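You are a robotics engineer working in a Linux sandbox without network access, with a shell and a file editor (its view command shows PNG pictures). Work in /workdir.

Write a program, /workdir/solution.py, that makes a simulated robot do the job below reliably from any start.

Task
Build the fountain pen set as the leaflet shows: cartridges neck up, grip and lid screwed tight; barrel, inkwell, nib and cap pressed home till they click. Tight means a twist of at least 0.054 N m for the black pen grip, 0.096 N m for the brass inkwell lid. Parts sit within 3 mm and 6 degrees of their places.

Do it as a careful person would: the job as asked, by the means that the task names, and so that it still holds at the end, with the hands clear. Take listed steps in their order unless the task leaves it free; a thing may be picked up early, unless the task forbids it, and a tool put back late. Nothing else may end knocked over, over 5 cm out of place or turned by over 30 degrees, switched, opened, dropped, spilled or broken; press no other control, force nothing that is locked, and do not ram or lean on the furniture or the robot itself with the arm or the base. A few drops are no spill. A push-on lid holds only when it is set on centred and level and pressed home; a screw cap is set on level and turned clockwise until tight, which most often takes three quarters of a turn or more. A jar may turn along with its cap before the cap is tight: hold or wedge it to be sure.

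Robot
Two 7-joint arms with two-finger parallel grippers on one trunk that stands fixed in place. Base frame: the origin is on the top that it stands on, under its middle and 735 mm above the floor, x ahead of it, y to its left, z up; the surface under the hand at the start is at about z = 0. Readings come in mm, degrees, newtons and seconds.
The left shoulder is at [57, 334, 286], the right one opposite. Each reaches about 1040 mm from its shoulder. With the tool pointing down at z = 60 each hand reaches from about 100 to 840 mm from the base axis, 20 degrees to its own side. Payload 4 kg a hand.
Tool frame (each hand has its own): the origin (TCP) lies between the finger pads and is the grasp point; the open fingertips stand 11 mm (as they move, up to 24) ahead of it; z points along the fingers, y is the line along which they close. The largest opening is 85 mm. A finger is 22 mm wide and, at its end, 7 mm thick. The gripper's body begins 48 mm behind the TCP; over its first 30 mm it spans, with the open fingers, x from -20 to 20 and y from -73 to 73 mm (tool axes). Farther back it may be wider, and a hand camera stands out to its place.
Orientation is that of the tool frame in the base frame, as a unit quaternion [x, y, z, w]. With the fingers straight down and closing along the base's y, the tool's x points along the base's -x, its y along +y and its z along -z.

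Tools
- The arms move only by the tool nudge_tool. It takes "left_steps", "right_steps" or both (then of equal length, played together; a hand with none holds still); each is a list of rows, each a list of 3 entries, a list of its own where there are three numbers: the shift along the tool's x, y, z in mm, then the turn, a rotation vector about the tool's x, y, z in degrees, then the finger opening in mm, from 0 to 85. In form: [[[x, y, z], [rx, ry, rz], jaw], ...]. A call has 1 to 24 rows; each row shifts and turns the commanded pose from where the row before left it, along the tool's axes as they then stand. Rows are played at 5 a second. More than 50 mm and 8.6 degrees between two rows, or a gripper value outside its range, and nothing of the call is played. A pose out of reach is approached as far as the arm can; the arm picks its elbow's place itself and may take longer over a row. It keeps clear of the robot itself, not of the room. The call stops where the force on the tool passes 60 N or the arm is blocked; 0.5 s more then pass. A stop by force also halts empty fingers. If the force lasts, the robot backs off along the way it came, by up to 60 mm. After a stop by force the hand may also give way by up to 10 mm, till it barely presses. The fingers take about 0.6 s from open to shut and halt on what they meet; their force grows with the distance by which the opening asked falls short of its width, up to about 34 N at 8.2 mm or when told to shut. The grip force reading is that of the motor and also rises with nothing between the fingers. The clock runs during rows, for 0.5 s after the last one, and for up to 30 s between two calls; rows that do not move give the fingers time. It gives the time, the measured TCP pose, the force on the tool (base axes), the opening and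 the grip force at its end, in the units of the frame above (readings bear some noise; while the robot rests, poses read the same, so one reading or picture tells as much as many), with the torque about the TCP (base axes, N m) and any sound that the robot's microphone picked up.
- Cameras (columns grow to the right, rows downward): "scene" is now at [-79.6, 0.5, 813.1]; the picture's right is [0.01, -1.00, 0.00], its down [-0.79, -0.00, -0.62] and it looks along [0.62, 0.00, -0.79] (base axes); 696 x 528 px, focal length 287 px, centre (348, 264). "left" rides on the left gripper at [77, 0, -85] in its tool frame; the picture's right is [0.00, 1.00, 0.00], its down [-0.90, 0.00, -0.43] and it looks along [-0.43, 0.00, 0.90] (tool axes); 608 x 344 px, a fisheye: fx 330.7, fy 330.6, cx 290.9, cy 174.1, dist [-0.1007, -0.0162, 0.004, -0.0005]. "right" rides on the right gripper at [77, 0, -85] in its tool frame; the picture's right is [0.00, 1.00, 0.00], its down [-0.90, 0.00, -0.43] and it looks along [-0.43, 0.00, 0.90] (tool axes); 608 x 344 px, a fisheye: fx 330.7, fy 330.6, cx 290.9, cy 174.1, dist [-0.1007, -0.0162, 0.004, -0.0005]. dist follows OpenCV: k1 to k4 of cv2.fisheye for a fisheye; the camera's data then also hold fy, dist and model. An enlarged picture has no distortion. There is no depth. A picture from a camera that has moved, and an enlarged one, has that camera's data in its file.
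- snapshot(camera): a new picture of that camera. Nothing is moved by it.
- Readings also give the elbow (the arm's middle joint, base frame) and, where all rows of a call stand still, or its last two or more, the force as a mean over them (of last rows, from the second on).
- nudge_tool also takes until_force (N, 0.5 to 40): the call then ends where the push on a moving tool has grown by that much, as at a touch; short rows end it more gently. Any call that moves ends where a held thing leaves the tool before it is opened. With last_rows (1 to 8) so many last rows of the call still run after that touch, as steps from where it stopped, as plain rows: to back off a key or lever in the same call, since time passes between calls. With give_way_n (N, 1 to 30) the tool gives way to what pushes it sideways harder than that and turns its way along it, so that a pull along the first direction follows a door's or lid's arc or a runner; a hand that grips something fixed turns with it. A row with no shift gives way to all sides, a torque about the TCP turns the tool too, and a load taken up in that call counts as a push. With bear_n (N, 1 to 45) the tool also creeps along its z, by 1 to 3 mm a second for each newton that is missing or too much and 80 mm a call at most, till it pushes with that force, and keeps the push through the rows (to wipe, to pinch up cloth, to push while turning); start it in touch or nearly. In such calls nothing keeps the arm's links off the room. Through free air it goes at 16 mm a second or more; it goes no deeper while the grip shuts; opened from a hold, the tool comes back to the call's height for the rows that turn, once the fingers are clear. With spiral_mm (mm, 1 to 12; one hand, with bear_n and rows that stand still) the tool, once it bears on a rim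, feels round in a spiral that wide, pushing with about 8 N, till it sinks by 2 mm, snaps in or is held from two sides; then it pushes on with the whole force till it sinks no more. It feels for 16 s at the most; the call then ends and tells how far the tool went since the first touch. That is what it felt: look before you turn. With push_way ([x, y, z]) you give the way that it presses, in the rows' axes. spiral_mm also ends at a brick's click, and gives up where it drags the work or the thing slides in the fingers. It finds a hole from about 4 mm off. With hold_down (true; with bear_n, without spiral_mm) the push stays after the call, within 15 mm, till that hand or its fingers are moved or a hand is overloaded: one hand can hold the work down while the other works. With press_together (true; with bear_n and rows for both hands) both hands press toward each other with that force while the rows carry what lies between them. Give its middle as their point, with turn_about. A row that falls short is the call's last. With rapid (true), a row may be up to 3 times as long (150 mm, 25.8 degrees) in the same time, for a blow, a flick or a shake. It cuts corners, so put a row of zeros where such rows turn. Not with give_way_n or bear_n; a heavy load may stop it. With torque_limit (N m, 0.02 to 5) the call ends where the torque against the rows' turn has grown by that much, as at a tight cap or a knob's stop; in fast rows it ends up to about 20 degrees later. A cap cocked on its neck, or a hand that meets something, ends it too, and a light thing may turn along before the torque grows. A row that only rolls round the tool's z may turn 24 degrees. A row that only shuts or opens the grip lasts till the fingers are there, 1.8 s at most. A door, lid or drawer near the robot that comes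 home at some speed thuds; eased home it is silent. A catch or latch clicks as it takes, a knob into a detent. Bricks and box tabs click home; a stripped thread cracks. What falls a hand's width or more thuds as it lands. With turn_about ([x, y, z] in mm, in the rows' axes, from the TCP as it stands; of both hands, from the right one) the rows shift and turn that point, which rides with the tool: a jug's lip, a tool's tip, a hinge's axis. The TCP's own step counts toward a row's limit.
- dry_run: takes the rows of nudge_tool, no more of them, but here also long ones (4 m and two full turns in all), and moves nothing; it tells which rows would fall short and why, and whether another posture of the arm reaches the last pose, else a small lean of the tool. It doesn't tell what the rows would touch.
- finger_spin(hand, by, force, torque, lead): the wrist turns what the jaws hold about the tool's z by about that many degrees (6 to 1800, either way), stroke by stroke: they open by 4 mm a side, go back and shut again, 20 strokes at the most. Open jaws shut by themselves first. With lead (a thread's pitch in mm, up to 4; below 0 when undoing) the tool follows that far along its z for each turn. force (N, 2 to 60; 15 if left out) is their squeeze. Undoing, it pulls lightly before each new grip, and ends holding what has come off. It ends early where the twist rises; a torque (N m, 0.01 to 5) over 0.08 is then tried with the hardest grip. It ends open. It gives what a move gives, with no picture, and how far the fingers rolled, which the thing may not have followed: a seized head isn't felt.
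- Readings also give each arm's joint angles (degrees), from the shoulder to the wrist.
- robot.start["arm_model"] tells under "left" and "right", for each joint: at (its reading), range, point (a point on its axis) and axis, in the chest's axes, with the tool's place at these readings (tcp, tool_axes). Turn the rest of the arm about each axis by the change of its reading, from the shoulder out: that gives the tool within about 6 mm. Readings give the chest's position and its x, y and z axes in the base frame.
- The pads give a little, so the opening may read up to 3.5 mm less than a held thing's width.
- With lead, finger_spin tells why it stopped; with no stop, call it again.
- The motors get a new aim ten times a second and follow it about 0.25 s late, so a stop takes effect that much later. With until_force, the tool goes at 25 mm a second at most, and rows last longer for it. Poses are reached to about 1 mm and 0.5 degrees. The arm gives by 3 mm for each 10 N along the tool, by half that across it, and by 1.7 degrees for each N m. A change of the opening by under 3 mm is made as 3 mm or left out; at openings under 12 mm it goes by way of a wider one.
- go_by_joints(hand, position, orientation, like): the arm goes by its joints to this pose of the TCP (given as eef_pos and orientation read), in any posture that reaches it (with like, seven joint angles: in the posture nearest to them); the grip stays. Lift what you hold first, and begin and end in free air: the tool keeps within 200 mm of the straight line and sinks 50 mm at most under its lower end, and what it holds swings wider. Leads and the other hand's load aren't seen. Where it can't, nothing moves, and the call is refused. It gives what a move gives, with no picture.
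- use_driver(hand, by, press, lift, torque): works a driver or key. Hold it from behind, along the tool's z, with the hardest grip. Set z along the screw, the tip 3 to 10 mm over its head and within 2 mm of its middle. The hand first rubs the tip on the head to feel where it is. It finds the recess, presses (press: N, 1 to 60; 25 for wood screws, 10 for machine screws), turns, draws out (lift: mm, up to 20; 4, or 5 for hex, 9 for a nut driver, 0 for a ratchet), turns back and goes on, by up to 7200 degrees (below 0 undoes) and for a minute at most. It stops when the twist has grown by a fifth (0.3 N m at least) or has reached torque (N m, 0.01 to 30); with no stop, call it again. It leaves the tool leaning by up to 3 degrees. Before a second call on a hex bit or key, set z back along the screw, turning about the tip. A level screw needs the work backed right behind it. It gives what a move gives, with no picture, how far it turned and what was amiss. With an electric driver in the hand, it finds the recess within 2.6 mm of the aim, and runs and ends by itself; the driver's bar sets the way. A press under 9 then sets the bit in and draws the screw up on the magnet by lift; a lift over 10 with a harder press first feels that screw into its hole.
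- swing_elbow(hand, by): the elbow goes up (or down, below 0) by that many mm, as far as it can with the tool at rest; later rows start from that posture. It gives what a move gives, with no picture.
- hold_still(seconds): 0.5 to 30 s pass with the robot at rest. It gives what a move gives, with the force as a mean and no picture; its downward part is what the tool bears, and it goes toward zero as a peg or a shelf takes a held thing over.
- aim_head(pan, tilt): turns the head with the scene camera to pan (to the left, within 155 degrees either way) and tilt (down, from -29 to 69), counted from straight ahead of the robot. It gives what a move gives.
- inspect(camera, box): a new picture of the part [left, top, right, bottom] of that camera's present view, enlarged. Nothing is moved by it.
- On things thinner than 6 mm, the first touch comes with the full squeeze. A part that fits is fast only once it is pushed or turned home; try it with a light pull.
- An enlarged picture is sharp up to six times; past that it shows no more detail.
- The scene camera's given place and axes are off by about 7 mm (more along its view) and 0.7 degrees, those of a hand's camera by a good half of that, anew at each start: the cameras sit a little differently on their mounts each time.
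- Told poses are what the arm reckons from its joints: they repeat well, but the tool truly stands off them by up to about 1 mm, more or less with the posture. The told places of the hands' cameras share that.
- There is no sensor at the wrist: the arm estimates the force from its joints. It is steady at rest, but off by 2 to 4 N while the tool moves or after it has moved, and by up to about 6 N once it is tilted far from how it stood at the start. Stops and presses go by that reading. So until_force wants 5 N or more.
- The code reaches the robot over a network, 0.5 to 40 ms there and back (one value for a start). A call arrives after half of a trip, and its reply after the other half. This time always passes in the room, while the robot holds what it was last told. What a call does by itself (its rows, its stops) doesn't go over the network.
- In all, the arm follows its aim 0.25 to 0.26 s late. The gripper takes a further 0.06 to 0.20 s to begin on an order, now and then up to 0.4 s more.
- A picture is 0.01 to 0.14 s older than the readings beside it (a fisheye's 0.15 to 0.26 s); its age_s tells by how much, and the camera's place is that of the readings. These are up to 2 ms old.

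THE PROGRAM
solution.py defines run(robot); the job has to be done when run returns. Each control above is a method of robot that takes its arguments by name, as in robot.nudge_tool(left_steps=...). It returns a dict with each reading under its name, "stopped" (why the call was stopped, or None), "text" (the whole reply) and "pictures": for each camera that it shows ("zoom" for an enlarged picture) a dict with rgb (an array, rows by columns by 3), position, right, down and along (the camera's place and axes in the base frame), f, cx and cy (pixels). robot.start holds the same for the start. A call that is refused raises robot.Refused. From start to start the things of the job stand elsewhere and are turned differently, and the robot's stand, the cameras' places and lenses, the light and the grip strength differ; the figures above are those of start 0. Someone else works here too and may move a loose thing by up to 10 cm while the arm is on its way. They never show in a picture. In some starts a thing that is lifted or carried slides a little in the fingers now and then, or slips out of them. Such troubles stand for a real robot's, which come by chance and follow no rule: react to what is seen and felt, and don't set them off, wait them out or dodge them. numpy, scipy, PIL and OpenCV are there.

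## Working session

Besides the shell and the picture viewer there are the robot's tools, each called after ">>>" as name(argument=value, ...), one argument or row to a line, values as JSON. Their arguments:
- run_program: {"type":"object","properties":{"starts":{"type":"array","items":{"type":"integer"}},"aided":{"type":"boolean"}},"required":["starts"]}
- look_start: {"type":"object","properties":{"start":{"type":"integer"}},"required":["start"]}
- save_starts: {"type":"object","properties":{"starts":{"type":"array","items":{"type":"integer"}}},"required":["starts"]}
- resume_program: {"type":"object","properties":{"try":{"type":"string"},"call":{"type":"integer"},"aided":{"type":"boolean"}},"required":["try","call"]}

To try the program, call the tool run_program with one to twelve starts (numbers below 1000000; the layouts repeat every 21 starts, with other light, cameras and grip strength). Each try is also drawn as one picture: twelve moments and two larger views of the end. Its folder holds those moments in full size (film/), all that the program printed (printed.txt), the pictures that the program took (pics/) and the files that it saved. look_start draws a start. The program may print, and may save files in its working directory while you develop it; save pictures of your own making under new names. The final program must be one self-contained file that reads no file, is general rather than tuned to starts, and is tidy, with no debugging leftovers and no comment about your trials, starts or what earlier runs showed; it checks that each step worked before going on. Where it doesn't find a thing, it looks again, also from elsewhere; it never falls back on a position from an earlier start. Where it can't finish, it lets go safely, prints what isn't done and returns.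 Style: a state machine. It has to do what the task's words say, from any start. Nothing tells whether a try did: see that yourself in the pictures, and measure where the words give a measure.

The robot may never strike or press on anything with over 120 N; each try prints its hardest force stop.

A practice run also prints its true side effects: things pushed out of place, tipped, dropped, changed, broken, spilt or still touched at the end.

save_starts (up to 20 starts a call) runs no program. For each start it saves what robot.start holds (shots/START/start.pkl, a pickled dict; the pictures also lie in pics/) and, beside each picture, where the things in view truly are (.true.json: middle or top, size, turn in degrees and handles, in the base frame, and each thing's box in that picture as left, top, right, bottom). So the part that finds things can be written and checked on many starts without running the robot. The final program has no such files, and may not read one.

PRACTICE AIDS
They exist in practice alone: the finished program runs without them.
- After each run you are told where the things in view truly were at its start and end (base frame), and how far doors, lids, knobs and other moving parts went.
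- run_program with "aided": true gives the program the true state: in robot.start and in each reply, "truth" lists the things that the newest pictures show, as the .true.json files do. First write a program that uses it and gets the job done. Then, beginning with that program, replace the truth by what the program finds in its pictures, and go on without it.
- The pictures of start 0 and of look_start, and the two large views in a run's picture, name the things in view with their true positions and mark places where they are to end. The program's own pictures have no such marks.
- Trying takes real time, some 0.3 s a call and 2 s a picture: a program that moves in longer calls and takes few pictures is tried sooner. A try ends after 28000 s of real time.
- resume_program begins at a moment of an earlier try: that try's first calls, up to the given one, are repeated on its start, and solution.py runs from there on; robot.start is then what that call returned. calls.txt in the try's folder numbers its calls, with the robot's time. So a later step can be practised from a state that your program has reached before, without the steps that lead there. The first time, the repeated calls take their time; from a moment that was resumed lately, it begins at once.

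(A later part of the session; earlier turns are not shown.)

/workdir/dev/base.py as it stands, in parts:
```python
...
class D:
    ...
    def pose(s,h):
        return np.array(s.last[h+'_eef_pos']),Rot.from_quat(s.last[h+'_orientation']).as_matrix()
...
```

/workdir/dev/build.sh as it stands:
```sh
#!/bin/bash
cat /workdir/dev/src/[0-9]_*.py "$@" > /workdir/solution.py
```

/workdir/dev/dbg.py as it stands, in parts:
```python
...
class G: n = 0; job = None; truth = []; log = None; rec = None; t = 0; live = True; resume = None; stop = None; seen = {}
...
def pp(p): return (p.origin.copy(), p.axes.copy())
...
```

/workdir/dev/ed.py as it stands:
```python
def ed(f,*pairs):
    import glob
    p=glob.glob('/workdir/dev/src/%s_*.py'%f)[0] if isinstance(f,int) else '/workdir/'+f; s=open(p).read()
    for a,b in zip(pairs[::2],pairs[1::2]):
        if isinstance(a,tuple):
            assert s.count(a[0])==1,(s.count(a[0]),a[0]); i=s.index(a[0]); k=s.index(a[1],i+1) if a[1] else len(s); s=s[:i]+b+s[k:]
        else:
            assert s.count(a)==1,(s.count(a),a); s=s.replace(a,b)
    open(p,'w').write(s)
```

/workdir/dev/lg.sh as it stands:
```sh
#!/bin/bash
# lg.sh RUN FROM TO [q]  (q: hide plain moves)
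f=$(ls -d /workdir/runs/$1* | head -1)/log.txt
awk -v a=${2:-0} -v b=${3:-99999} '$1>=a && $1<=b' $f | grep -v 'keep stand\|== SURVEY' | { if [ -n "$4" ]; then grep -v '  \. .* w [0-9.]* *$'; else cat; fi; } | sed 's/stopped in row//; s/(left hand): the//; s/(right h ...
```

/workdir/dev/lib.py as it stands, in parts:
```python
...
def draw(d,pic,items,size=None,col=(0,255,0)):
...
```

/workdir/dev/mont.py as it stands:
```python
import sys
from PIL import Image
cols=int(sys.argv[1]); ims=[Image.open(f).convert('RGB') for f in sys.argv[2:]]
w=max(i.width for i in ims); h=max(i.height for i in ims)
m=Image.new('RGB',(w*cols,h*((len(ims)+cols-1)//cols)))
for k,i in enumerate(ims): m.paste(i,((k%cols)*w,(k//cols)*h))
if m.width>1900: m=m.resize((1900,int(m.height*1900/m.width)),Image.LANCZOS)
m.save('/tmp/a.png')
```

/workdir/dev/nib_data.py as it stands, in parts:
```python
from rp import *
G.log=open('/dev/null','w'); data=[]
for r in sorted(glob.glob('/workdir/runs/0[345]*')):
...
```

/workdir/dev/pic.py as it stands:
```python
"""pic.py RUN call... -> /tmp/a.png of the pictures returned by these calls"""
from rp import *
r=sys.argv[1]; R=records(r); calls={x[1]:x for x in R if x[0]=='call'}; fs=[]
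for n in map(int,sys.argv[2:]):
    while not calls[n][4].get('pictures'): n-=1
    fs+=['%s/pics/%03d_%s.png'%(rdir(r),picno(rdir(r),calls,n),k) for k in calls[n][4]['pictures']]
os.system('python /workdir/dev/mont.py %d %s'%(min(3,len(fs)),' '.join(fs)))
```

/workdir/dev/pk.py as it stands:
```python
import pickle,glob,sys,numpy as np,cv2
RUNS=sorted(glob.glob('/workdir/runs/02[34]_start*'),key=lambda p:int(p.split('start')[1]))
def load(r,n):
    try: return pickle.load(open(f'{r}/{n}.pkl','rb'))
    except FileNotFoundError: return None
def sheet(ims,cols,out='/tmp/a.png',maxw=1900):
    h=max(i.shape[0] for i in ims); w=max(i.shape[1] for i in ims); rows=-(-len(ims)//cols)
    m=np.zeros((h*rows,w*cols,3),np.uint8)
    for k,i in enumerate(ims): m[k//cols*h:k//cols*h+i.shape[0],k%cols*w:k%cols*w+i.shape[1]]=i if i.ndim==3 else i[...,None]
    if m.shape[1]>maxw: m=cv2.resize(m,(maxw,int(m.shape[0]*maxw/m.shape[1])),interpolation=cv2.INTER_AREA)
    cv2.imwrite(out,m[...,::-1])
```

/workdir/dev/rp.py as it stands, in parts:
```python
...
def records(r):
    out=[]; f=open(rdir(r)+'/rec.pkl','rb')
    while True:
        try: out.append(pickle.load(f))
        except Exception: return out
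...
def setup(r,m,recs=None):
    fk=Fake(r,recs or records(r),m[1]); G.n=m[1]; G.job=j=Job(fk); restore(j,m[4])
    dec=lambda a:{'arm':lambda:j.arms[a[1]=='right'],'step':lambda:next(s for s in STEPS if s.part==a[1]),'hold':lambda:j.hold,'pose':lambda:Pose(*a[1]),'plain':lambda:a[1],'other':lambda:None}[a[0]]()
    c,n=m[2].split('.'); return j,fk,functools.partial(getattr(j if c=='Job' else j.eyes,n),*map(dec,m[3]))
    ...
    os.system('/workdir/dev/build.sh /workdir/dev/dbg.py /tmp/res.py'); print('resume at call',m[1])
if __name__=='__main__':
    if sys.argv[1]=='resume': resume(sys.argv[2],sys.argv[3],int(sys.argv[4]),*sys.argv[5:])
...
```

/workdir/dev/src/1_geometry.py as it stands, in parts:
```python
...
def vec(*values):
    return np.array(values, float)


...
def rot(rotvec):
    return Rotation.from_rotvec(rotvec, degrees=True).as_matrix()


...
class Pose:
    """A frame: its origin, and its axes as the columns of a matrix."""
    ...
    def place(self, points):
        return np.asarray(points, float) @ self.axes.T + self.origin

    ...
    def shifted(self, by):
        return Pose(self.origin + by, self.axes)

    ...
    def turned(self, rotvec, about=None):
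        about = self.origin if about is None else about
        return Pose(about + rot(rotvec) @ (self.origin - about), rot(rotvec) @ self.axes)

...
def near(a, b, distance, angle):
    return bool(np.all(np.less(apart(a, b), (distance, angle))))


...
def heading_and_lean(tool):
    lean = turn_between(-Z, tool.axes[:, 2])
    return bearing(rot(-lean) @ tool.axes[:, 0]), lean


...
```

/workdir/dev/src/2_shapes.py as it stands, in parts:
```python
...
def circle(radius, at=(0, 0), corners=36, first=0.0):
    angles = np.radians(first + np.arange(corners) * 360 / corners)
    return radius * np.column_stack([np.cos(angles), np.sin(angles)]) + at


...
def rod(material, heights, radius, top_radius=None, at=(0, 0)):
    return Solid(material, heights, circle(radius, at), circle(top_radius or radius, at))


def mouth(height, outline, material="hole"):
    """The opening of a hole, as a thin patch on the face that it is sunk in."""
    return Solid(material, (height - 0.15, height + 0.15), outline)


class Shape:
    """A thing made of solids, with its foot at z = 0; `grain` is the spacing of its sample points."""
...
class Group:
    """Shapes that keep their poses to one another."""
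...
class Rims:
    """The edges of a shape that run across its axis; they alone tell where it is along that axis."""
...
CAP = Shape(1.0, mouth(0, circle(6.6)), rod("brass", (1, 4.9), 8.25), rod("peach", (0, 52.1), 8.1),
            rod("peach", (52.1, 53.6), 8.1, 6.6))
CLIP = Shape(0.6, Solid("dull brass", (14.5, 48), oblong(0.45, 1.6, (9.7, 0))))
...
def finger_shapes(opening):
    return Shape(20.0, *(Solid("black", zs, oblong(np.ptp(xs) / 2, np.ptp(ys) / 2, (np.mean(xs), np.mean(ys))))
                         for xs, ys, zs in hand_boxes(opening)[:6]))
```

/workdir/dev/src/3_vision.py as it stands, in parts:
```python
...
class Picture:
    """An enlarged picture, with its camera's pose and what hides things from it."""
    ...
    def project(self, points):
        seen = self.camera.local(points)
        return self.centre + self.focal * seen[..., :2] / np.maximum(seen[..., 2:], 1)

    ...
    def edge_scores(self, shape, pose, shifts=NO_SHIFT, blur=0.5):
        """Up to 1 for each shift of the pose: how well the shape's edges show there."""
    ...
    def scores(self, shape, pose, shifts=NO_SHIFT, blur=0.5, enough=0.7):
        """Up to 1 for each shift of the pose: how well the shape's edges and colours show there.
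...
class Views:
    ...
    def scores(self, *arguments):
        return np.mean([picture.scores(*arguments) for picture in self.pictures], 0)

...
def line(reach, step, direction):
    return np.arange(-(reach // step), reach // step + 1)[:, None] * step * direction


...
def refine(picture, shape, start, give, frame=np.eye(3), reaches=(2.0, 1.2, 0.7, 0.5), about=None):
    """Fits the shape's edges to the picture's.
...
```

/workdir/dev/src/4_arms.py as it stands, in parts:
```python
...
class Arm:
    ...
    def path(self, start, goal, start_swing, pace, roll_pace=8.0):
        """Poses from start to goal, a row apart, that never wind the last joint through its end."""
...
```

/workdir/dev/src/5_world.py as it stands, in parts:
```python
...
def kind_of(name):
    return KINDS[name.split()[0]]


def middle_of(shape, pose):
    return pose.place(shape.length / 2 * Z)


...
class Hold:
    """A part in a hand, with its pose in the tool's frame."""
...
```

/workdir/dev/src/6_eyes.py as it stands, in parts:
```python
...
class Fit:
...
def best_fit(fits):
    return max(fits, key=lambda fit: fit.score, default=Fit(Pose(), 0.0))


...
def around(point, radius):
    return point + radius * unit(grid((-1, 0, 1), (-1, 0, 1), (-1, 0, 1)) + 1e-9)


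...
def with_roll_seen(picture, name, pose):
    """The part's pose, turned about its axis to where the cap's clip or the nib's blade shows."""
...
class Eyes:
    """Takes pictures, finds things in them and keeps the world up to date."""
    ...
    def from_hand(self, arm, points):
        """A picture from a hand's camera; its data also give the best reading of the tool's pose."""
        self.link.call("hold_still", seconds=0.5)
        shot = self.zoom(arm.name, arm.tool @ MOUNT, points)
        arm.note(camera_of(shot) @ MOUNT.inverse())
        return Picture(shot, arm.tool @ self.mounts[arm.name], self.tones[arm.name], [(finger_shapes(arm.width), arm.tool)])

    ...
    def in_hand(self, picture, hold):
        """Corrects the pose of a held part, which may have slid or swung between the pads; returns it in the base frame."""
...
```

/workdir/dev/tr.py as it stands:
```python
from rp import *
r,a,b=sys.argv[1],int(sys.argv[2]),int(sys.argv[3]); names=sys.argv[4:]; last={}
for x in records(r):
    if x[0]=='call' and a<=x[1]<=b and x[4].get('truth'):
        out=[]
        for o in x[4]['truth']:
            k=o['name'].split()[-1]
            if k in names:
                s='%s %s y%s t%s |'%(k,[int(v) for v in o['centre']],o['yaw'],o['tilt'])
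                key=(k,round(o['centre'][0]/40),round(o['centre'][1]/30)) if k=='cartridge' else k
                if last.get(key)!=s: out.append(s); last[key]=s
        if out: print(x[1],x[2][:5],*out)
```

```bash
cd /workdir/dev; python tr.py 044_start28 236 280 cap grip nib barrel stand; python - <<'EOF'
from rp import *
R=records('044_start28')
for x in R:
    if x[0]=='call' and x[1] in (245,255,263): print(x[1],x[4]['text'][:700].replace('\n',' | '));print()
EOF
./lg.sh 044_start28 425 460 q; python pic.py 044_start28 232 242 272
```

```text
236 nudge stand [245, 120, 33] y-89.0 t0 | barrel [245, 120, 66] y-88.0 t1 | grip [246, 120, 112] y-130.0 t1 | nib [246, 120, 136] y-89.0 t1 | cap [349, 29, 134] y147.0 t42 |
239 nudge cap [283, 88, 193] y-8.0 t16 |
240 nudge cap [248, 120, 194] y-89.0 t1 |
243 nudge cap [247, 120, 181] y-90.0 t1 |
244 nudge nib [247, 120, 136] y-89.0 t1 | cap [248, 120, 156] y-90.0 t1 |
245 nudge barrel [246, 120, 66] y-88.0 t2 | grip [248, 120, 111] y-130.0 t2 | nib [249, 120, 136] y-89.0 t2 | cap [250, 120, 156] y-91.0 t1 |
246 nudge barrel [246, 120, 66] y-89.0 t2 | grip [247, 120, 112] y-130.0 t2 | nib [248, 121, 136] y-89.0 t2 | cap [250, 121, 163] y-90.0 t1 |
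247 nudge barrel [246, 120, 66] y-89.0 t1 | grip [247, 120, 112] y-130.0 t1 | nib [247, 121, 136] y-89.0 t1 | cap [250, 120, 195] y-91.0 t1 |
250 nudge cap [248, 120, 193] y-90.0 t0 |
253 nudge cap [248, 121, 180] y-89.0 t1 |
254 nudge nib [247, 120, 136] y-89.0 t1 | cap [248, 120, 156] y-89.0 t1 |
255 nudge barrel [246, 121, 66] y-89.0 t2 | grip [246, 122, 111] y-130.0 t2 | nib [247, 123, 136] y-90.0 t2 | cap [248, 123, 156] y-89.0 t1 |
256 nudge barrel [246, 121, 66] y-90.0 t2 | grip [247, 123, 112] y-131.0 t2 | cap [248, 124, 162] y-90.0 t1 |
257 nudge grip [246, 122, 112] y-131.0 t2 | nib [247, 122, 136] y-90.0 t2 | cap [248, 123, 166] y-89.0 t1 |
258 nudge cap [249, 124, 195] y-89.0 t0 |
259 hold_ cap [249, 124, 194] y-89.0 t0 |
261 nudge cap [247, 122, 180] y-89.0 t1 |
262 nudge barrel [246, 120, 66] y-89.0 t2 | grip [247, 121, 112] y-131.0 t2 | nib [248, 121, 136] y-90.0 t2 | cap [249, 121, 156] y-90.0 t1 |
263 nudge stand [246, 120, 33] y-89.0 t0 | barrel [247, 120, 66] y-89.0 t3 | grip [249, 121, 111] y-130.0 t3 | nib [250, 121, 136] y-89.0 t3 | cap [251, 121, 156] y-91.0 t1 |
264 nudge barrel [247, 120, 66] y-90.0 t3 | grip [249, 121, 112] y-131.0 t3 | nib [250, 121, 136] y-91.0 t3 | cap [252, 122, 163] y-90.0 t1 |
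265 nudge barrel [246, 120, 66] y-90.0 t2 | grip [248, 121, 112] y-131.0 t2 | nib [249, 121, 136] y-91.0 t2 | cap [252, 121, 167] y-90.0 t0 |
266 nudge cap [251, 122, 195] y-90.0 t1 |
267 nudge cap [252, 741, 277] y30.0 t1 |
269 inspe cap [252, 742, 278] y30.0 t1 |
270 nudge cap [249, 122, 190] y-90.0 t1 |
273 nudge cap [249, 120, 181] y-91.0 t1 |
274 nudge barrel [246, 121, 66] y-90.0 t2 | nib [249, 122, 136] y-90.0 t2 | cap [248, 120, 136] y-90.0 t0 |
275 nudge barrel [246, 121, 66] y-89.0 t2 | cap [248, 120, 135] y-90.0 t1 |
276 nudge barrel [246, 120, 66] y-89.0 t2 | nib [249, 121, 136] y-90.0 t2 | cap [249, 120, 134] y-90.0 t1 |
277 nudge grip [248, 120, 111] y-131.0 t2 | nib [249, 120, 136] y-90.0 t2 | cap [248, 119, 133] y-90.0 t1 |
278 nudge grip [248, 121, 111] y-131.0 t2 | nib [248, 121, 136] y-90.0 t2 | cap [248, 120, 133] y-90.0 t1 |
279 nudge grip [247, 121, 111] y-131.0 t2 |
280 nudge barrel [246, 120, 66] y-89.0 t1 | grip [247, 120, 111] y-131.0 t1 | nib [247, 121, 136] y-90.0 t1 | cap [247, 119, 133] y-90.0 t1 |
245 time_s: 470.6 | left_eef_pos: [248.9, 118.6, 176.5] | left_orientation: [-0.489, 0.872, 0.007, 0.011] | left_force: [-1.3, -0.2, 8.4] | left_mean force: [0.68, -0.69, 7.34] | left_torque: [-0.06, 0.26, -0.04] | left_gripper_width: 16.0 | left_grasp_force: 44.8 | left_joint angles: [9.4, 12.7, -46.5, 124.3, 14.1, 48.5, 56.7] | left_elbow: [148.1, 323.0, 697.0] | right_eef_pos: [250.5, -739.9, 300.1] | right_orientation: [1.0, -0.001, -0.002, 0.0] | right_force: [-0.3, -0.2, 1.2] | right_mean force: [-0.37, -0.04, 1.29] | right_torque: [0.03, 0.01, 0.04] | right_gripper_width: 32.1 | right_grasp_force: 0.1 | right_joint angles: [-64.8, 20.3, 0.5, 82.7, 0.1, 77.1, 65.1] | right_elbow: [118.0, -465.1, 680.0] | left joints allow a tu

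255 time_s: 500.8 | left_eef_pos: [247.6, 122.0, 176.7] | left_orientation: [-0.506, 0.862, 0.007, 0.004] | left_force: [1.1, -2.4, 6.5] | left_mean force: [-0.02, -1.28, 7.28] | left_torque: [-0.07, 0.36, 0.09] | left_gripper_width: 16.0 | left_grasp_force: 45.1 | left_joint angles: [8.7, 12.1, -45.7, 124.8, 12.3, 48.1, 57.1] | left_elbow: [144.0, 325.1, 697.9] | right_eef_pos: [250.5, -739.9, 300.1] | right_orientation: [1.0, -0.001, -0.002, 0.0] | right_force: [-0.6, 0.1, 1.5] | right_mean force: [-0.41, -0.01, 1.33] | right_torque: [-0.04, 0.0, 0.05] | right_gripper_width: 32.1 | right_grasp_force: 0.1 | right_joint angles: [-64.7, 20.3, 0.5, 82.7, 0.1, 77.1, 65.1] | right_elbow: [118.0, -465.1, 680.0] | left joints allow a turn

263 time_s: 528.8 | left_eef_pos: [250.6, 120.6, 176.9] | left_orientation: [-0.495, 0.869, 0.008, 0.006] | left_force: [-1.5, -1.1, 8.3] | left_mean force: [-0.12, -1.63, 7.43] | left_torque: [-0.24, 0.37, -0.08] | left_gripper_width: 16.0 | left_grasp_force: 44.8 | left_joint angles: [9.4, 12.5, -45.2, 124.2, 13.0, 48.5, 58.0] | left_elbow: [146.9, 323.1, 698.1] | right_eef_pos: [250.5, -739.9, 300.1] | right_orientation: [1.0, -0.001, -0.002, 0.0] | right_force: [-0.5, 0.1, 1.4] | right_mean force: [-0.45, 0.12, 1.34] | right_torque: [-0.03, 0.02, 0.09] | right_gripper_width: 32.1 | right_grasp_force: 0.1 | right_joint angles: [-64.7, 20.3, 0.5, 82.7, 0.1, 77.1, 65.1] | right_elbow: [118.0, -465.1, 680.0] | left joints allow a tu

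 426 833 == INSERT cartridge 3
 429 837 in_hand cartridge 3 0.50 moved [-0.3 0.2 -0. ] [-0.1 0.1 -0. ] err [ 0.4 0.5 -0.6] tilt 0/0 yaw -149.9/-150.0 
 429 837 host off stand [-0. 0. -0.] [0. 0. 0.]
 431 841 l 14 {'uf': 7.0} [228.3 62.5 115.1] F [ 0. -0.7 0.9] w 7.1 4 TOUCH 
 432 846 l 3 {'bear_n': 10, 'spiral_mm': 3} [229.9 63. 93.2] F [ 0.8 -1.2 1.5] w 7.1 3 (left hand): it sank and bears again, or is held from 
 432 846 feel_in True foot 22.0
 436 849 press True goal 93.2 idle 1.1
 438 852 == CHECK cartridge 3
 441 855 host off stand [-0. 0. -0.] [0. 0. 0.]
 441 855 seated cartridge 3 0.45 None
 441 855 !! SETBACK the cartridge 3 isn't on the stand
 441 855 == RECOVER cartridge 3
 449 865 keep cartridge 3 0.35 [221.6 205.5 33.6] err [ 12.1 85. -43.4] tilt 90/0 yaw 0.8/-89.0
 449 865 survey cpu 3
 449 865 == EXAMINE cartridge 3
 456 880 fit_freely cartridge 3 [228.8 63.2 67.5] 0.72 err [ 0.7 -0.4 -0.8] tilt 0/0 yaw -4.5/-150.0 cpu 26
 456 880 keep cartridge 3 0.72 [230.5 62.6 30.7] err [ 0.7 -0.4 -0.8] tilt 0/0 yaw -4.5/-150.0
 456 880 == CHECK cartridge 3
```

View /tmp/a.png

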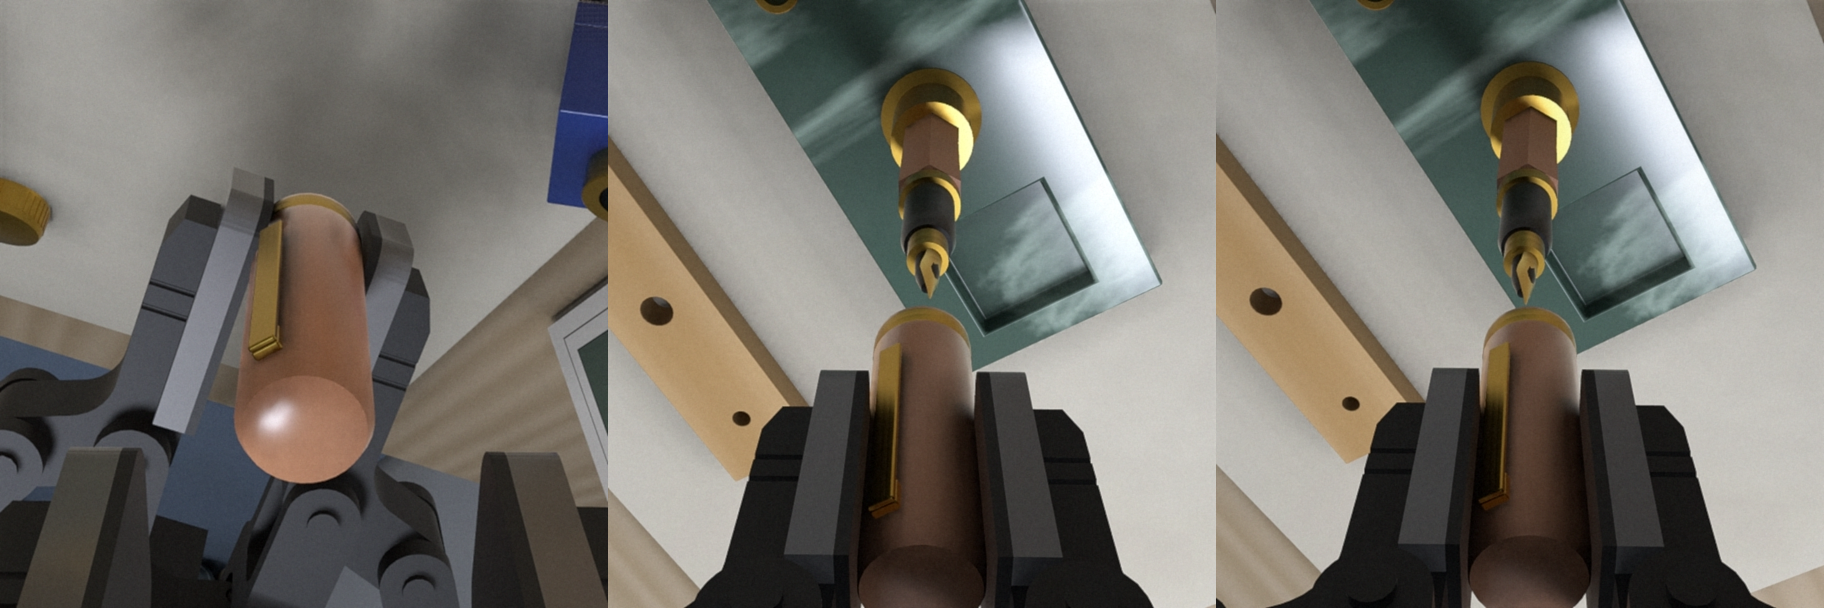

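```bash
cd /workdir/dev; cat ih_t.py; cat lib.py | head -40; ls -d /workdir/runs/04[0-4]* /workdir/runs/03[5-9]* | tr '\n' ' '
```

```text
from rp import *
# ih_t.py RUN CALL ... : draw in_hand fit at Job.aim marks
ims=[]
for a in sys.argv[1:]:
    r,n=a.split(':'); m=[x for x in marks(r,'aim') if x[1]>=int(n)][0]; j,fk,f=setup(r,m); h=j.hold; shape=kind_of(h.name).shape
    pic=j.eyes.from_hand(h.arm,around(h.arm.tool.origin,30)); was=h.arm.tool@h.part; now=j.eyes.in_hand(pic,h)
    ims.append(np.hstack([draw(fk.shots[-1],pic,[(shape,was)],420,(0,0,0)) if 0 else draw(fk.shots[-1],pic,[(shape,was)],420),draw(fk.shots[-1],pic,[(shape,now)],420)]))
cv2.imwrite('/tmp/a.png',np.vstack(ims)[...,::-1])
import glob,sys
sys.path.insert(0,'/workdir/dev')
from pk import *
for _f in sorted(glob.glob('/workdir/dev/src/[0-9]_*.py')): exec(compile(open(_f).read(),_f,'exec'))
np.set_printoptions(precision=2,suppress=True,linewidth=220)
_a=np.radians(25.5); MNT=Pose((76.9,-.1,-84.45),np.array([[0,1,0],[-np.cos(_a),0,-np.sin(_a)],[-np.sin(_a),0,np.cos(_a)]]).T)
def told(d): return Pose(d['position'],Rotation.from_matrix(np.column_stack([d['right'],d['down'],d['along']])).as_matrix())
def draw(d,pic,items,size=None,col=(0,255,0)):
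    k=2; im=cv2.resize(d['rgb'],None,fx=k,fy=k,interpolation=cv2.INTER_CUBIC); P=[]
    for sh,po in items:
        pts,_=pic.outline(sh,po); u=(pic.project(po.place(pts))+.5)*k-.5; P.append(u)
        for a in u: cv2.circle(im,(int(round(a[0]*8)),int(round(a[1]*8))),10,col,-1,cv2.LINE_AA,3)
    if size and len(np.vstack(P)):
        P=np.vstack(P); c=(P.min(0)+P.max(0))/2; h=(P.max(0)-P.min(0)).max()*.6+10
        M=np.array([[1,0,h-c[0]],[0,1,h-c[1]]])*size/(2*h); im=cv2.warpAffine(cv2.GaussianBlur(im,(0,0),max(.1,h/size*.7)),M,(size,size),flags=cv2.INTER_LINEAR)
    return im
def tpose(name,o):
    c=np.array(o['centre'],float); z0=o['foot_top_z'][0]
    if name=='grip' and o['tilt']>45:
        p=lying(c,o['yaw']); p=p.turned(np.cross(Z,level(o['yaw']))*(o['tilt']-90)); return Pose(c-17.5*p.axes[:,2],p.axes)
    if name=='cap' and o['tilt']>45:
        p=lying(c,o['yaw']-90); p=Pose(c,np.column_stack([level(o['yaw']),np.cross(p.axes[:,2],level(o['yaw'])),p.axes[:,2]])); return Pose(c-27*p.axes[:,2]-p.axes[:,0],p.axes)
    return upright([c[0],c[1],z0],o['yaw'])
def bundle(make,p0,sp,pics,poses,give,reaches=(2,1.2,.8,.6,.5,.5),frames=None,verbose=True):
    """make(p)->shape whose solids' corners are linear in p; edge points are tied to the solids by finite differences"""
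    p=np.array(p0,float); sp=np.array(sp,float); poses=list(poses); starts=list(poses); ch=np.zeros((len(pics),6))
    for reach in reaches:
        sh=make(p); alts=[make(p+1e-3*e) for e in np.eye(len(p))]
        H=np.diag(1/sp**2); b=-(p-p0)/sp**2; keep=[]; allr=[]
        for k,pic in enumerate(pics):
            fr=np.eye(3) if frames is None else frames[k]; ab=starts[k].place(sh.length/2*Z)
            mv=lambda c: starts[k].turned(fr@(c[3:]*give[3:]),ab).shifted(fr@(c[:3]*give[:3]))
            po=mv(ch[k]); eye=po.local(pic.camera.origin); pts,n=pic.outline(sh,po)
            if len(pts)<20: keep.append(None); continue
            u=pic.project(po.place(pts)); R=max(1.5,reach*pic.scale(ab)); off,w=pic.crossings(u,n,R); w=w/(1+(off/(.25*R))**2)/(.25*R)**2*60/len(pts); allr+=list(np.abs(off)/pic.scale(ab))
            Jp=np.zeros((len(pts),len(p)))
            for j,a in enumerate(alts):
                if isinstance(sh,Wire): q=a.points[[np.argmin(np.linalg.norm(sh.points-x,axis=1)) for x in pts]]; dq=q-pts
                else:
                    dq=np.zeros_like(pts); best=np.full(len(pts),1e9)
/workdir/runs/035_start5 /workdir/runs/036_start5 /workdir/runs/037_start10 /workdir/runs/037_start2 /workdir/runs/037_start3 /workdir/runs/037_start6 /workdir/runs/038_start10 /workdir/runs/038_start11 /workdir/runs/038_start6 /workdir/runs/038_start8 /workdir/runs/039_start11 /workdir/runs/040_start11 /workdir/runs/041_start12 /workdir/runs/041_start13 /workdir/runs/041_start14 /workdir/runs/042_start12 /workdir/runs/043_start12 /workdir/runs/044_start21 /workdir/runs/044_start22 /workdir/runs/044_start24 /workdir/runs/044_start25 /workdir/runs/044_start27 /workdir/runs/044_start28 /workdir/runs/044_start30 /workdir/runs/044_start40 
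```

```bash
cd /workdir/dev; cat > ih2_t.py <<'EOF'
from rp import *
G.log=open('/dev/null','w')
def collect():
    out=[]
    for r in sorted(glob.glob('/workdir/runs/03[7-9]*')+glob.glob('/workdir/runs/04*')):
        if not os.path.exists(r+'/rec.pkl'): continue
        R=records(r); seen=set()
        for m in [x for x in R if x[0]=='mark' and x[2]=='Job.aim']:
            try:
                j,fk,f=setup(r,m,R); h=j.hold
                ins=max(x[1] for x in R if x[0]=='mark' and x[2]=='Job.insert' and x[1]<=m[1])
                if ins in seen: continue
                seen.add(ins)
                pic=j.eyes.from_hand(h.arm,around(h.arm.tool.origin,30))
            except Exception as e: continue
            k=h.name.split()[0]; c=[o for o in G.truth if o['name'].split()[-1]==k]
            if not c: continue
            mid=middle_of(kind_of(h.name).shape,h.arm.tool@h.part); o=min(c,key=lambda o:np.linalg.norm(mid-o['centre']))
            out.append((os.path.basename(r),m[1],h.name,fk.shots[-1],pp(pic.camera),pp(h.arm.tool),h.arm.width,j.eyes.tones[h.arm.name],pp(h.part),o))
    pickle.dump(out,open('/workdir/dev/ih.pkl','wb'))
class A: pass
def cases(kinds=None):
    for r,n,name,shot,cam,tool,w,tone,part,o in pickle.load(open('/workdir/dev/ih.pkl','rb')):
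        if kinds and name.split()[0] not in kinds: continue
        a=A(); a.tool=Pose(*tool); a.width=w
        yield r[1:].replace('_start','.')+':%d'%n,shot,Picture(shot,Pose(*cam),tone,[(finger_shapes(w),a.tool)]),Hold(a,name,Pose(*part)),o
def err(h,pose,o):
    e=middle_of(kind_of(h.name).shape,pose)-o['centre']; hd=heading_and_lean(h.arm.tool)[0]
    return rot(-hd*Z)@e
if __name__=='__main__':
    if sys.argv[1:]==['collect']: collect(); sys.exit()
    rows={}
    for tag,shot,pic,h,o in cases(sys.argv[1:]):
        e0=err(h,h.arm.tool@h.part,o); p=Eyes.in_hand.__closure__ and None
        E=A(); pose=[c.cell_contents for c in Eyes.in_hand.__closure__ if callable(c.cell_contents) and getattr(c.cell_contents,'__name__','')=='in_hand'][0](E,pic,h)
        e=err(h,pose,o); s=pic.scores(kind_of(h.name).shape,pose)[0]
        rows.setdefault(h.name.split()[0],[]).append((tag,e0,e,s,pose.tilt,o['tilt']))
    for k,v in rows.items():
        E0=np.array([x[1] for x in v]); E=np.array([x[2] for x in v])
        print(k,len(v),'before mean',E0.mean(0),'sd',E0.std(0),'after mean',E.mean(0),'sd',E.std(0),'score %.2f min %.2f'%(np.mean([x[3] for x in v]),min(x[3] for x in v)))
        for x in v:
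            if np.abs(x[2]-np.median(E,0)).max()>1.6 or np.abs(x[1]-np.median(E0,0)).max()>2.2: print('   ',x[0],x[1],x[2],'%.2f tilt %.0f/%s'%x[3:])
EOF
time python ih2_t.py collect; ls -la ih.pkl; time python ih2_t.py
```

```text
-rw-r--r-- 1 agent agent 173189888 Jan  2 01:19 ih.pkl
barrel 19 before mean [ 0.6 -0.2 -0.1] sd [1.  0.7 0.8] after mean [ 0.5 -0.1  0.1] sd [1.4 0.7 0.6] score 0.71 min 0.54
    38.6:27 [-1.3 -0.1 -0.6] [-1.7  0.  -0.6] 0.70 tilt 2/0
    41.12:31 [-1.4  0.4 -2. ] [-1.7  0.5  0.1] 0.73 tilt 1/0
    41.14:64 [ 3.2 -1.8 -1.1] [ 5.4 -1.9 -0.8] 0.54 tilt 11/0
cartridge 47 before mean [ 0.2 -0.1 -0.2] sd [0.9 0.7 0.6] after mean [ 0.2 -0.  -0.2] sd [0.8 0.7 0.7] score 0.51 min 0.44
    41.12:79 [-1.5 -0.6 -0.6] [-2.  -0.6 -0.6] 0.53 tilt 1/1
    41.14:131 [ 3.  -1.1 -1.2] [ 1.5 -1.2 -2.1] 0.53 tilt 6/1
    44.30:54 [ 0.2  1.5 -0.9] [ 0.2  1.5 -1. ] 0.53 tilt 0/0
grip 19 before mean [ 0.6 -0.3  0.8] sd [0.9 0.7 1. ] after mean [ 0.7 -0.2  0.6] sd [0.9 0.7 1. ] score 0.75 min 0.59
    37.2:118 [ 1.   0.3 -1.3] [ 0.3  0.6 -1.3] 0.73 tilt 1/1
    37.6:121 [-0.7 -0.2  1.8] [-0.9 -0.2  1.8] 0.59 tilt 0/1
    38.11:114 [ 1.4 -0.8 -1.2] [ 1.3 -0.8 -1.3] 0.59 tilt 1/1
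    44.24:132 [ 1.1 -1.8  2. ] [ 1.7 -1.8  2. ] 0.77 tilt 0/1
    44.25:131 [-1.4 -0.4  1.4] [-0.5 -0.6 -1. ] 0.77 tilt 3/2
nib 18 before mean [ 0.6 -0.  -0.2] sd [0.8 0.5 0.5] after mean [ 0.5  0.  -0.1] sd [0.7 0.5 0.4] score 0.53 min 0.39
    44.21:191 [-1.5 -0.2 -0.4] [-1.3  0.  -0.4] 0.55 tilt 0/1
cap 18 before mean [-0.2 -0.1  0.7] sd [1.4 0.7 1.5] after mean [-0.3 -0.1  0.7] sd [1.4 0.7 1.8] score 0.49 min 0.32
    37.2:216 [-0.6  0.7 -0.8] [-1.   0.7 -0.7] 0.50 tilt 1/0
    38.10:243 [-2.2 -0.5  1.7] [-2.  -0.3  1.6] 0.45 tilt 0/0
    41.12:290 [-0.3  0.9 -0.5] [-0.5  0.8 -0.5] 0.53 tilt 1/1
    41.13:313 [ 1.1 -0.4  2.2] [ 1.3 -0.5  2.1] 0.51 tilt 0/1
    44.22:249 [-1.4  0.7 -0.9] [-1.7  0.9 -2.9] 0.49 tilt 3/4
    44.24:239 [-4.  -0.2 -3.5] [-3.8 -0.2 -3.5] 0.37 tilt 1/4
    44.25:252 [ 2.  -0.6  1.4] [ 2.1 -0.3  1.3] 0.32 tilt 0/1
    44.28:240 [ 0.5 -0.1  1.7] [ 0.8 -0.3  3.6] 0.52 tilt 1/1
    44.28:270 [ 0.3 -0.5  3.4] [ 0.4 -0.5  3.3] 0.48 tilt 0/1
inkwell 15 before mean [ 0.3 -0.1  1.2] sd [1.1 0.7 3.6] after mean [-0.1 -0.   0.1] sd [1.1 0.7 0.7] score 0.79 min 0.72
    37.3:250 [-0.9 -0.  -1.7] [-1.6 -0.1 -1.4] 0.83 tilt 0/0
    38.10:283 [ 0.3 -0.2  5.6] [-0.5 -0.1  1.1] 0.76 tilt 0/2
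    38.8:267 [-1.4 -0.5  0.7] [-1.9 -0.5  0.6] 0.77 tilt 0/0
    41.12:330 [-1.5  1.  -0.8] [-1.7  1.  -0.6] 0.78 tilt 0/0
    44.24:298 [ 2.1 -0.1  0.2] [ 1.8  0.2 -0. ] 0.72 tilt 1/0
    44.30:269 [ 2.   0.  13.5] [1.7 0.  1.4] 0.79 tilt 1/2
lid 20 before mean [-0.1 -0.2  0.3] sd [0.9 1.  1.1] after mean [-0.1 -0.2  0.2] sd [0.9 1.  1.2] score 0.66 min 0.63
    38.8:296 [-1.6 -1.3 -0.1] [-1.9 -1.1 -0.1] 0.67 tilt 0/0
    40.11:335 [ 1.1 -0.5  0.4] [ 1.4 -0.6  2.4] 0.69 tilt 2/0
    41.12:387 [-1.7  0.7  3.9] [-1.2  0.6 -0.7] 0.75 tilt 0/179
    41.14:495 [-1.6 -1.5 -0.9] [-1.8 -1.5 -0.9] 0.67 tilt 0/1
    42.12:428 [0.9 0.3 2.1] [1.3 0.3 4.1] 0.63 tilt 4/0
    44.21:288 [-0.  -1.9  0. ] [ 0.2 -1.9  0.1] 0.67 tilt 0/1
    44.22:310 [-0.5  1.4  0.2] [-0.7  1.5  0.3] 0.65 tilt 1/1
real	0m5.285s
user	0m4.676s
sys	0m0.536s

real	0m37.578s
user	0m35.411s
sys	0m2.328s
```

```bash
cd /workdir/dev; cat > /tmp/t.py <<'EOF'
from ih2_t import *
ih=[c.cell_contents for c in Eyes.in_hand.__closure__ if callable(c.cell_contents) and getattr(c.cell_contents,'__name__','')=='in_hand'][0]
ims=[]
for tag,shot,pic,h,o in cases(['cap']):
    if tag not in ('44.24:239','44.25:252','44.28:240','44.22:249','38.10:243'): continue
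    pose=ih(None,pic,h)
    P=pic.project(pose.place(CAP.corners)); c=(P.min(0)+P.max(0))/2; hh=np.ptp(P,axis=0).max()*.6+5
    raw=cv2.warpAffine(shot['rgb'],np.array([[1,0,hh-c[0]],[0,1,hh-c[1]]])*190/hh,(380,380),flags=cv2.INTER_CUBIC)
    raw=(255*(raw/255.)**.7).astype(np.uint8)
    cv2.putText(raw,'%s %s'%(tag,err(h,pose,o)),(3,14),0,.5,(0,255,0))
    ims.append(np.vstack([raw,draw(shot,pic,[(CAP,pose)],380)]))
cv2.imwrite('/tmp/a.png',np.hstack(ims)[...,::-1])
EOF
python - < /tmp/t.py
```

```text
(no output)
```

View /tmp/a.png

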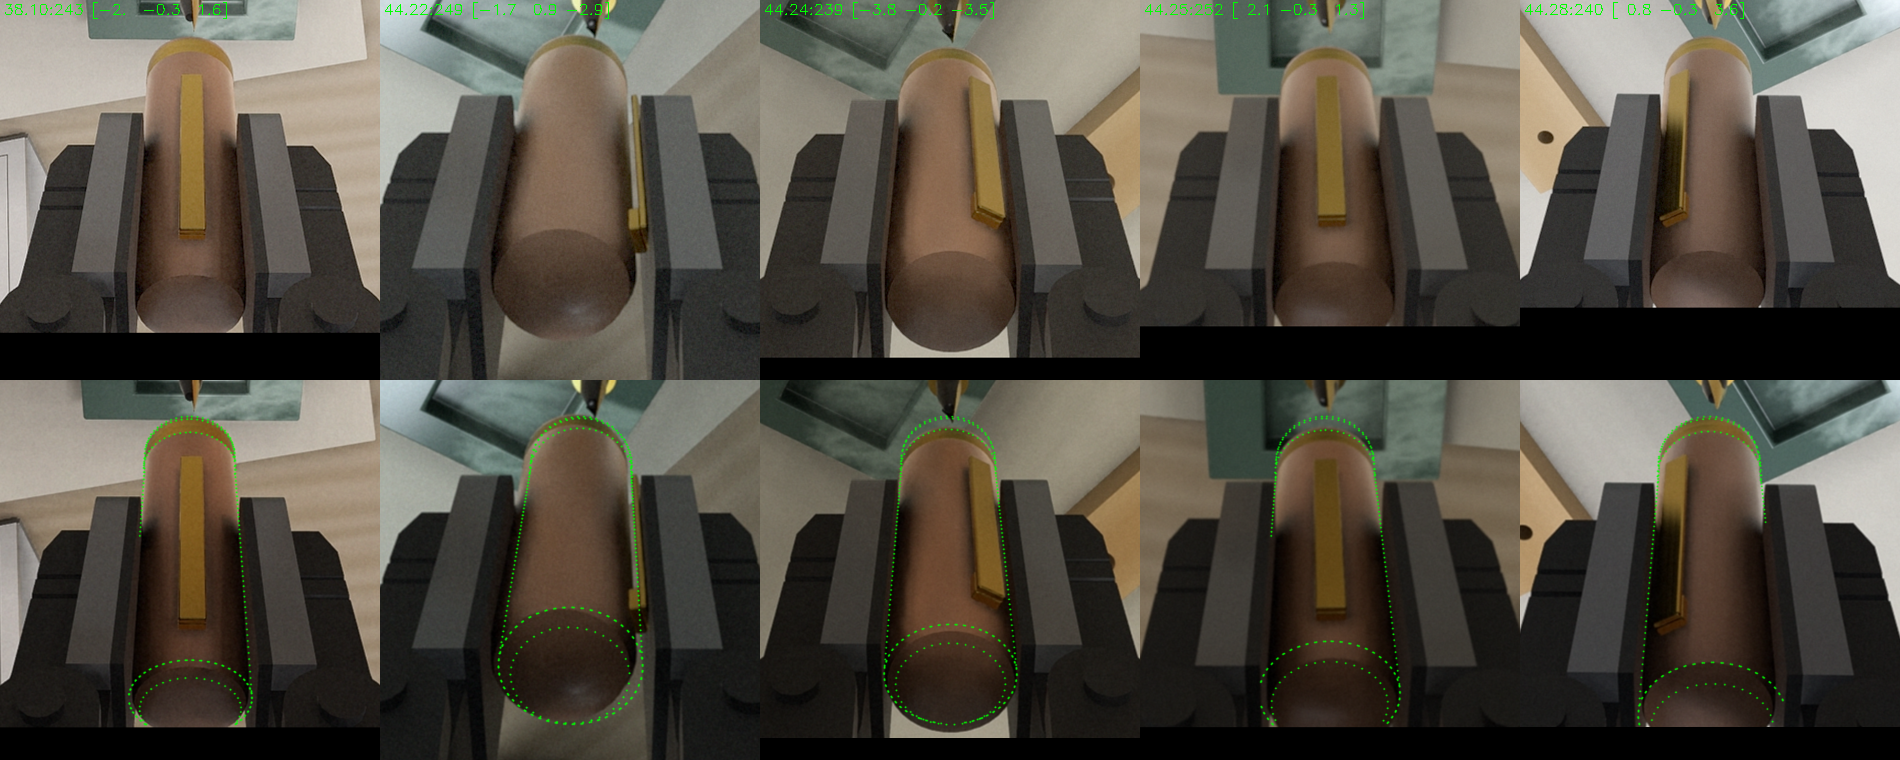

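```bash
cd /workdir/dev; cat > /tmp/t.py <<'EOF'
from ih2_t import *
import ih2_t
C=list(cases(['cap']))
def mk(r,z): return Shape(1.0, mouth(0, circle(6.6)), rod("brass", (1, 4.9), 8.25), rod("peach", (0, z), 8.1,r), rod("peach", (z, 54), r, 0.1))
def variant(pic,h,cap,clip,give):
    tool=h.arm.tool; pose=with_roll_seen(pic,'cap',tool@h.part); pads=tool.place(12*Z)
    shape=Group([(cap,Pose()),(CLIP,Pose())]) if clip else cap
    slides = line(12, 0.5, pose.axes[:, 2]); fits=[]
    for turn in line(20, 1, 1.0).ravel():
        swung = pose.turned(turn * tool.axes[:, 1], pads)
        merits = pic.edge_scores(Rims(shape), swung, slides, 0.4) - 0.02 * np.hypot(np.linalg.norm(slides, axis=1), turn / 2)
        fits.append(Fit(swung.shifted(slides[merits.argmax()]), merits.max()))
    b=best_fit(fits).pose
    pose = b if not near(b, pose, 2, 4) else pose
    pose = refine(pic, shape, pose, vec(*give), tool.axes, (1.2, 0.7, 0.5), pads)
    return pose,pic.edge_scores(shape,pose)[0]
for nm,cap,clip,give in [('old',CAP,0,(.5,.7,.15,.5,1,0)),('cone',mk(8.1,52.1),0,(.5,.7,.15,.5,1,0)),('cone7.8',mk(7.8,52.),0,(.5,.7,.15,.5,1,0)),('cone+clip',mk(7.9,52),1,(.5,.7,.15,.5,1,0)),('cone+clip wide',mk(7.9,52),1,(1,.7,1,.5,1.5,0))]:
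    E=[];S=[]
    for tag,shot,pic,h,o in C:
        if tag=='44.22:249': continue
        p,s=variant(pic,h,cap,clip,give); E.append(err(h,p.shifted(p.axes[:,0]),o)); S.append(s)
    E=np.array(E); print(nm,'mean',E.mean(0),'sd',E.std(0),'edge %.2f min %.2f'%(np.mean(S),min(S))); print('   x',E[:,0].round(1));print('   z',E[:,2].round(1))
print([c[0] for c in C])
EOF
python - < /tmp/t.py; cd /workdir/runs; cat 03[7-9]*/log.txt 04*/log.txt | awk '/== INSERT/{p=$5} /== RESEAT/{p="re"} /feel_in/{c[p" "$4]++} END{for(k in c)print k,c[k]}' | sort
```

```text
old mean [ 0.7 -0.1  0.9] sd [1.4 0.5 1.6] edge 0.62 min 0.47
   x [-0.1  1.7  0.7 -1.1 -0.5  0.4  0.3  2.2 -0.4  1.9 -2.9  3.2  1.1  1.6  1.2  0.4  1.8]
   z [-0.7  1.7 -0.4  1.6  0.9  1.3 -0.5  2.1  0.6  1.8 -3.5  1.3  0.8  3.6  3.3 -0.3  2. ]
cone mean [ 0.7 -0.1  1. ] sd [1.3 0.5 1.6] edge 0.67 min 0.54
   x [ 0.7  1.8  0.7 -1.1 -0.5  0.4  0.3  2.1 -0.5  1.9 -2.9  2.4  1.1  1.6  1.2  0.2  1.9]
   z [ 1.1  1.7 -0.4  1.5  1.   1.3 -0.5  2.1  0.6  1.8 -3.5  0.8  0.8  3.7  3.3 -0.2  2. ]
cone7.8 mean [0.6 0.  1.1] sd [1.4 0.5 1.8] edge 0.68 min 0.50
   x [-0.2  1.6  0.8 -1.  -0.5  0.2  0.3  2.  -0.6  1.7 -2.9  3.   0.9  1.6  1.2  0.2  1.8]
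   z [-0.7  1.6 -0.5  1.6  1.   1.3 -0.5  2.2  0.6  1.8 -3.5  4.3  0.8  3.6  3.3 -0.2  2. ]
cone+clip mean [ 0.6 -0.   1.1] sd [1.3 0.5 1.8] edge 0.73 min 0.59
   x [-0.1  1.7  0.7 -1.1 -0.5  0.3  0.3  2.1 -0.6  1.8 -2.8  2.8  1.   1.7  1.3  0.4  1.9]
   z [-0.7  1.7 -0.5  1.6  0.9  1.3 -0.5  2.1  0.6  1.8 -3.5  3.8  0.8  3.6  3.3 -0.2  2. ]
cone+clip wide mean [ 0.5 -0.   0.9] sd [1.2 0.5 1.4] edge 0.74 min 0.60
   x [ 0.3  2.1  0.6 -1.6 -0.7  0.3  0.3  1.7 -1.2  1.6 -2.2  2.3  0.9  0.9  1.1  0.5  1.3]
   z [-0.3  2.4 -0.3  1.   0.6  1.4 -0.5  1.6 -0.3  1.5 -2.7  3.   0.8  2.6  3.1 -0.   1.2]
['37.2:216', '37.3:223', '37.6:232', '38.10:243', '38.11:222', '38.8:240', '41.12:290', '41.13:313', '41.14:413', '44.21:236', '44.22:249', '44.24:239', '44.25:252', '44.27:248', '44.28:240', '44.28:270', '44.30:241', '44.40:240']
barrel True 19
cap False 4
cap True 17
cartridge True 47
grip True 19
inkwell False 1
inkwell True 15
lid False 4
lid True 19
nib False 1
nib True 18
re True 6
```

```bash
cd /workdir/dev; python - <<'EOF'
from ed import ed
ed(2,'''rod("peach", (52.1, 53.6), 8.1, 6.6))''','''rod("peach", (52.1, 54), 8.1, 0.1))''')
EOF
time SHOW=cartridge python seat_t.py 044_start28 044_start27 044_start21 044_start24 044_start30 044_start40 044_start25 044_start22
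```

```text
('barrel', False) 0.8(0.81) 0.2(0.80) 1.1(0.77) -1.1(0.80) 1.0(0.80) 0.5(0.80) 0.0(0.79) 0.1(0.80)
('cartridge1', True) 0.2(0.77) -0.0(0.75) -1.1(0.81) 1.3(0.82) -0.1(0.78) 0.3(0.79) 0.7(0.52) -0.7(0.77)
('cartridge1', False) 0.2(0.76) 0.3(0.71) -0.7(0.80) -0.7(0.78) 0.2(0.74) -0.5(0.77) -0.3(0.74) -0.5(0.77)
('grip', True) 0.1(0.78) 0.7(0.83) 0.0(0.78) -3.3(0.81) -0.1(0.80) 1.4(0.78) -0.2(0.80) -0.5(0.79)
('grip', False) -0.1(0.74) 0.4(0.73) -0.3(0.84) -0.4(0.83) -0.2(0.79) 0.0(0.79) -0.1(0.82) -0.1(0.83) -0.7(0.75) -0.5(0.77) -0.7(0.79) 1.8(0.78) -1.0(0.84) -0.6(0.83) 0.3(0.70) 0.5(0.70)
('nib', False) 0.1(0.64) NONE -1.2(0.64) -0.0(0.64) -1.6(0.52) -1.1(0.61) 0.2(0.64) -0.8(0.66) 0.1(0.64)
('cap', False) -3.1(0.70) -3.2(0.71) -2.4(0.64) NONE -2.2(0.71) 0.4(0.67) -2.9(0.73) -2.5(0.61) -3.7(0.65) -3.3(0.68)
('inkwell', False) -0.3(0.86) -0.6(0.82) -0.1(0.84) -0.6(0.82) -0.3(0.85) -0.5(0.86) -0.1(0.81) -0.2(0.84)
('lid', True) -0.7(0.78) -0.3(0.78) -0.5(0.79) -0.6(0.79) 0.8(0.75) 0.4(0.75) 0.3(0.75) 0.7(0.75)
('lid', False) 0.7(0.75) 0.5(0.71) 1.1(0.73) 0.1(0.70) -0.8(0.75) -0.9(0.78) -0.4(0.76) -1.0(0.77) 0.0(0.79) 0.3(0.71) 0.9(0.74)
('cartridge', False) 0.9(0.77) NONE -1.7(0.80) -0.7(0.73) 0.5(0.79) 0.0(0.82) -1.2(0.79) 0.4(0.84) 0.2(0.83) -0.2(0.80) -4.0(0.80) 0.8(0.80) 0.5(0.81) 1.6(0.80) 1.4(0.80) 0.1(0.85) 1.1(0.80) 1.3(0.79)
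real	1m50.952s
user	2m36.525s
sys	0m5.257s
```

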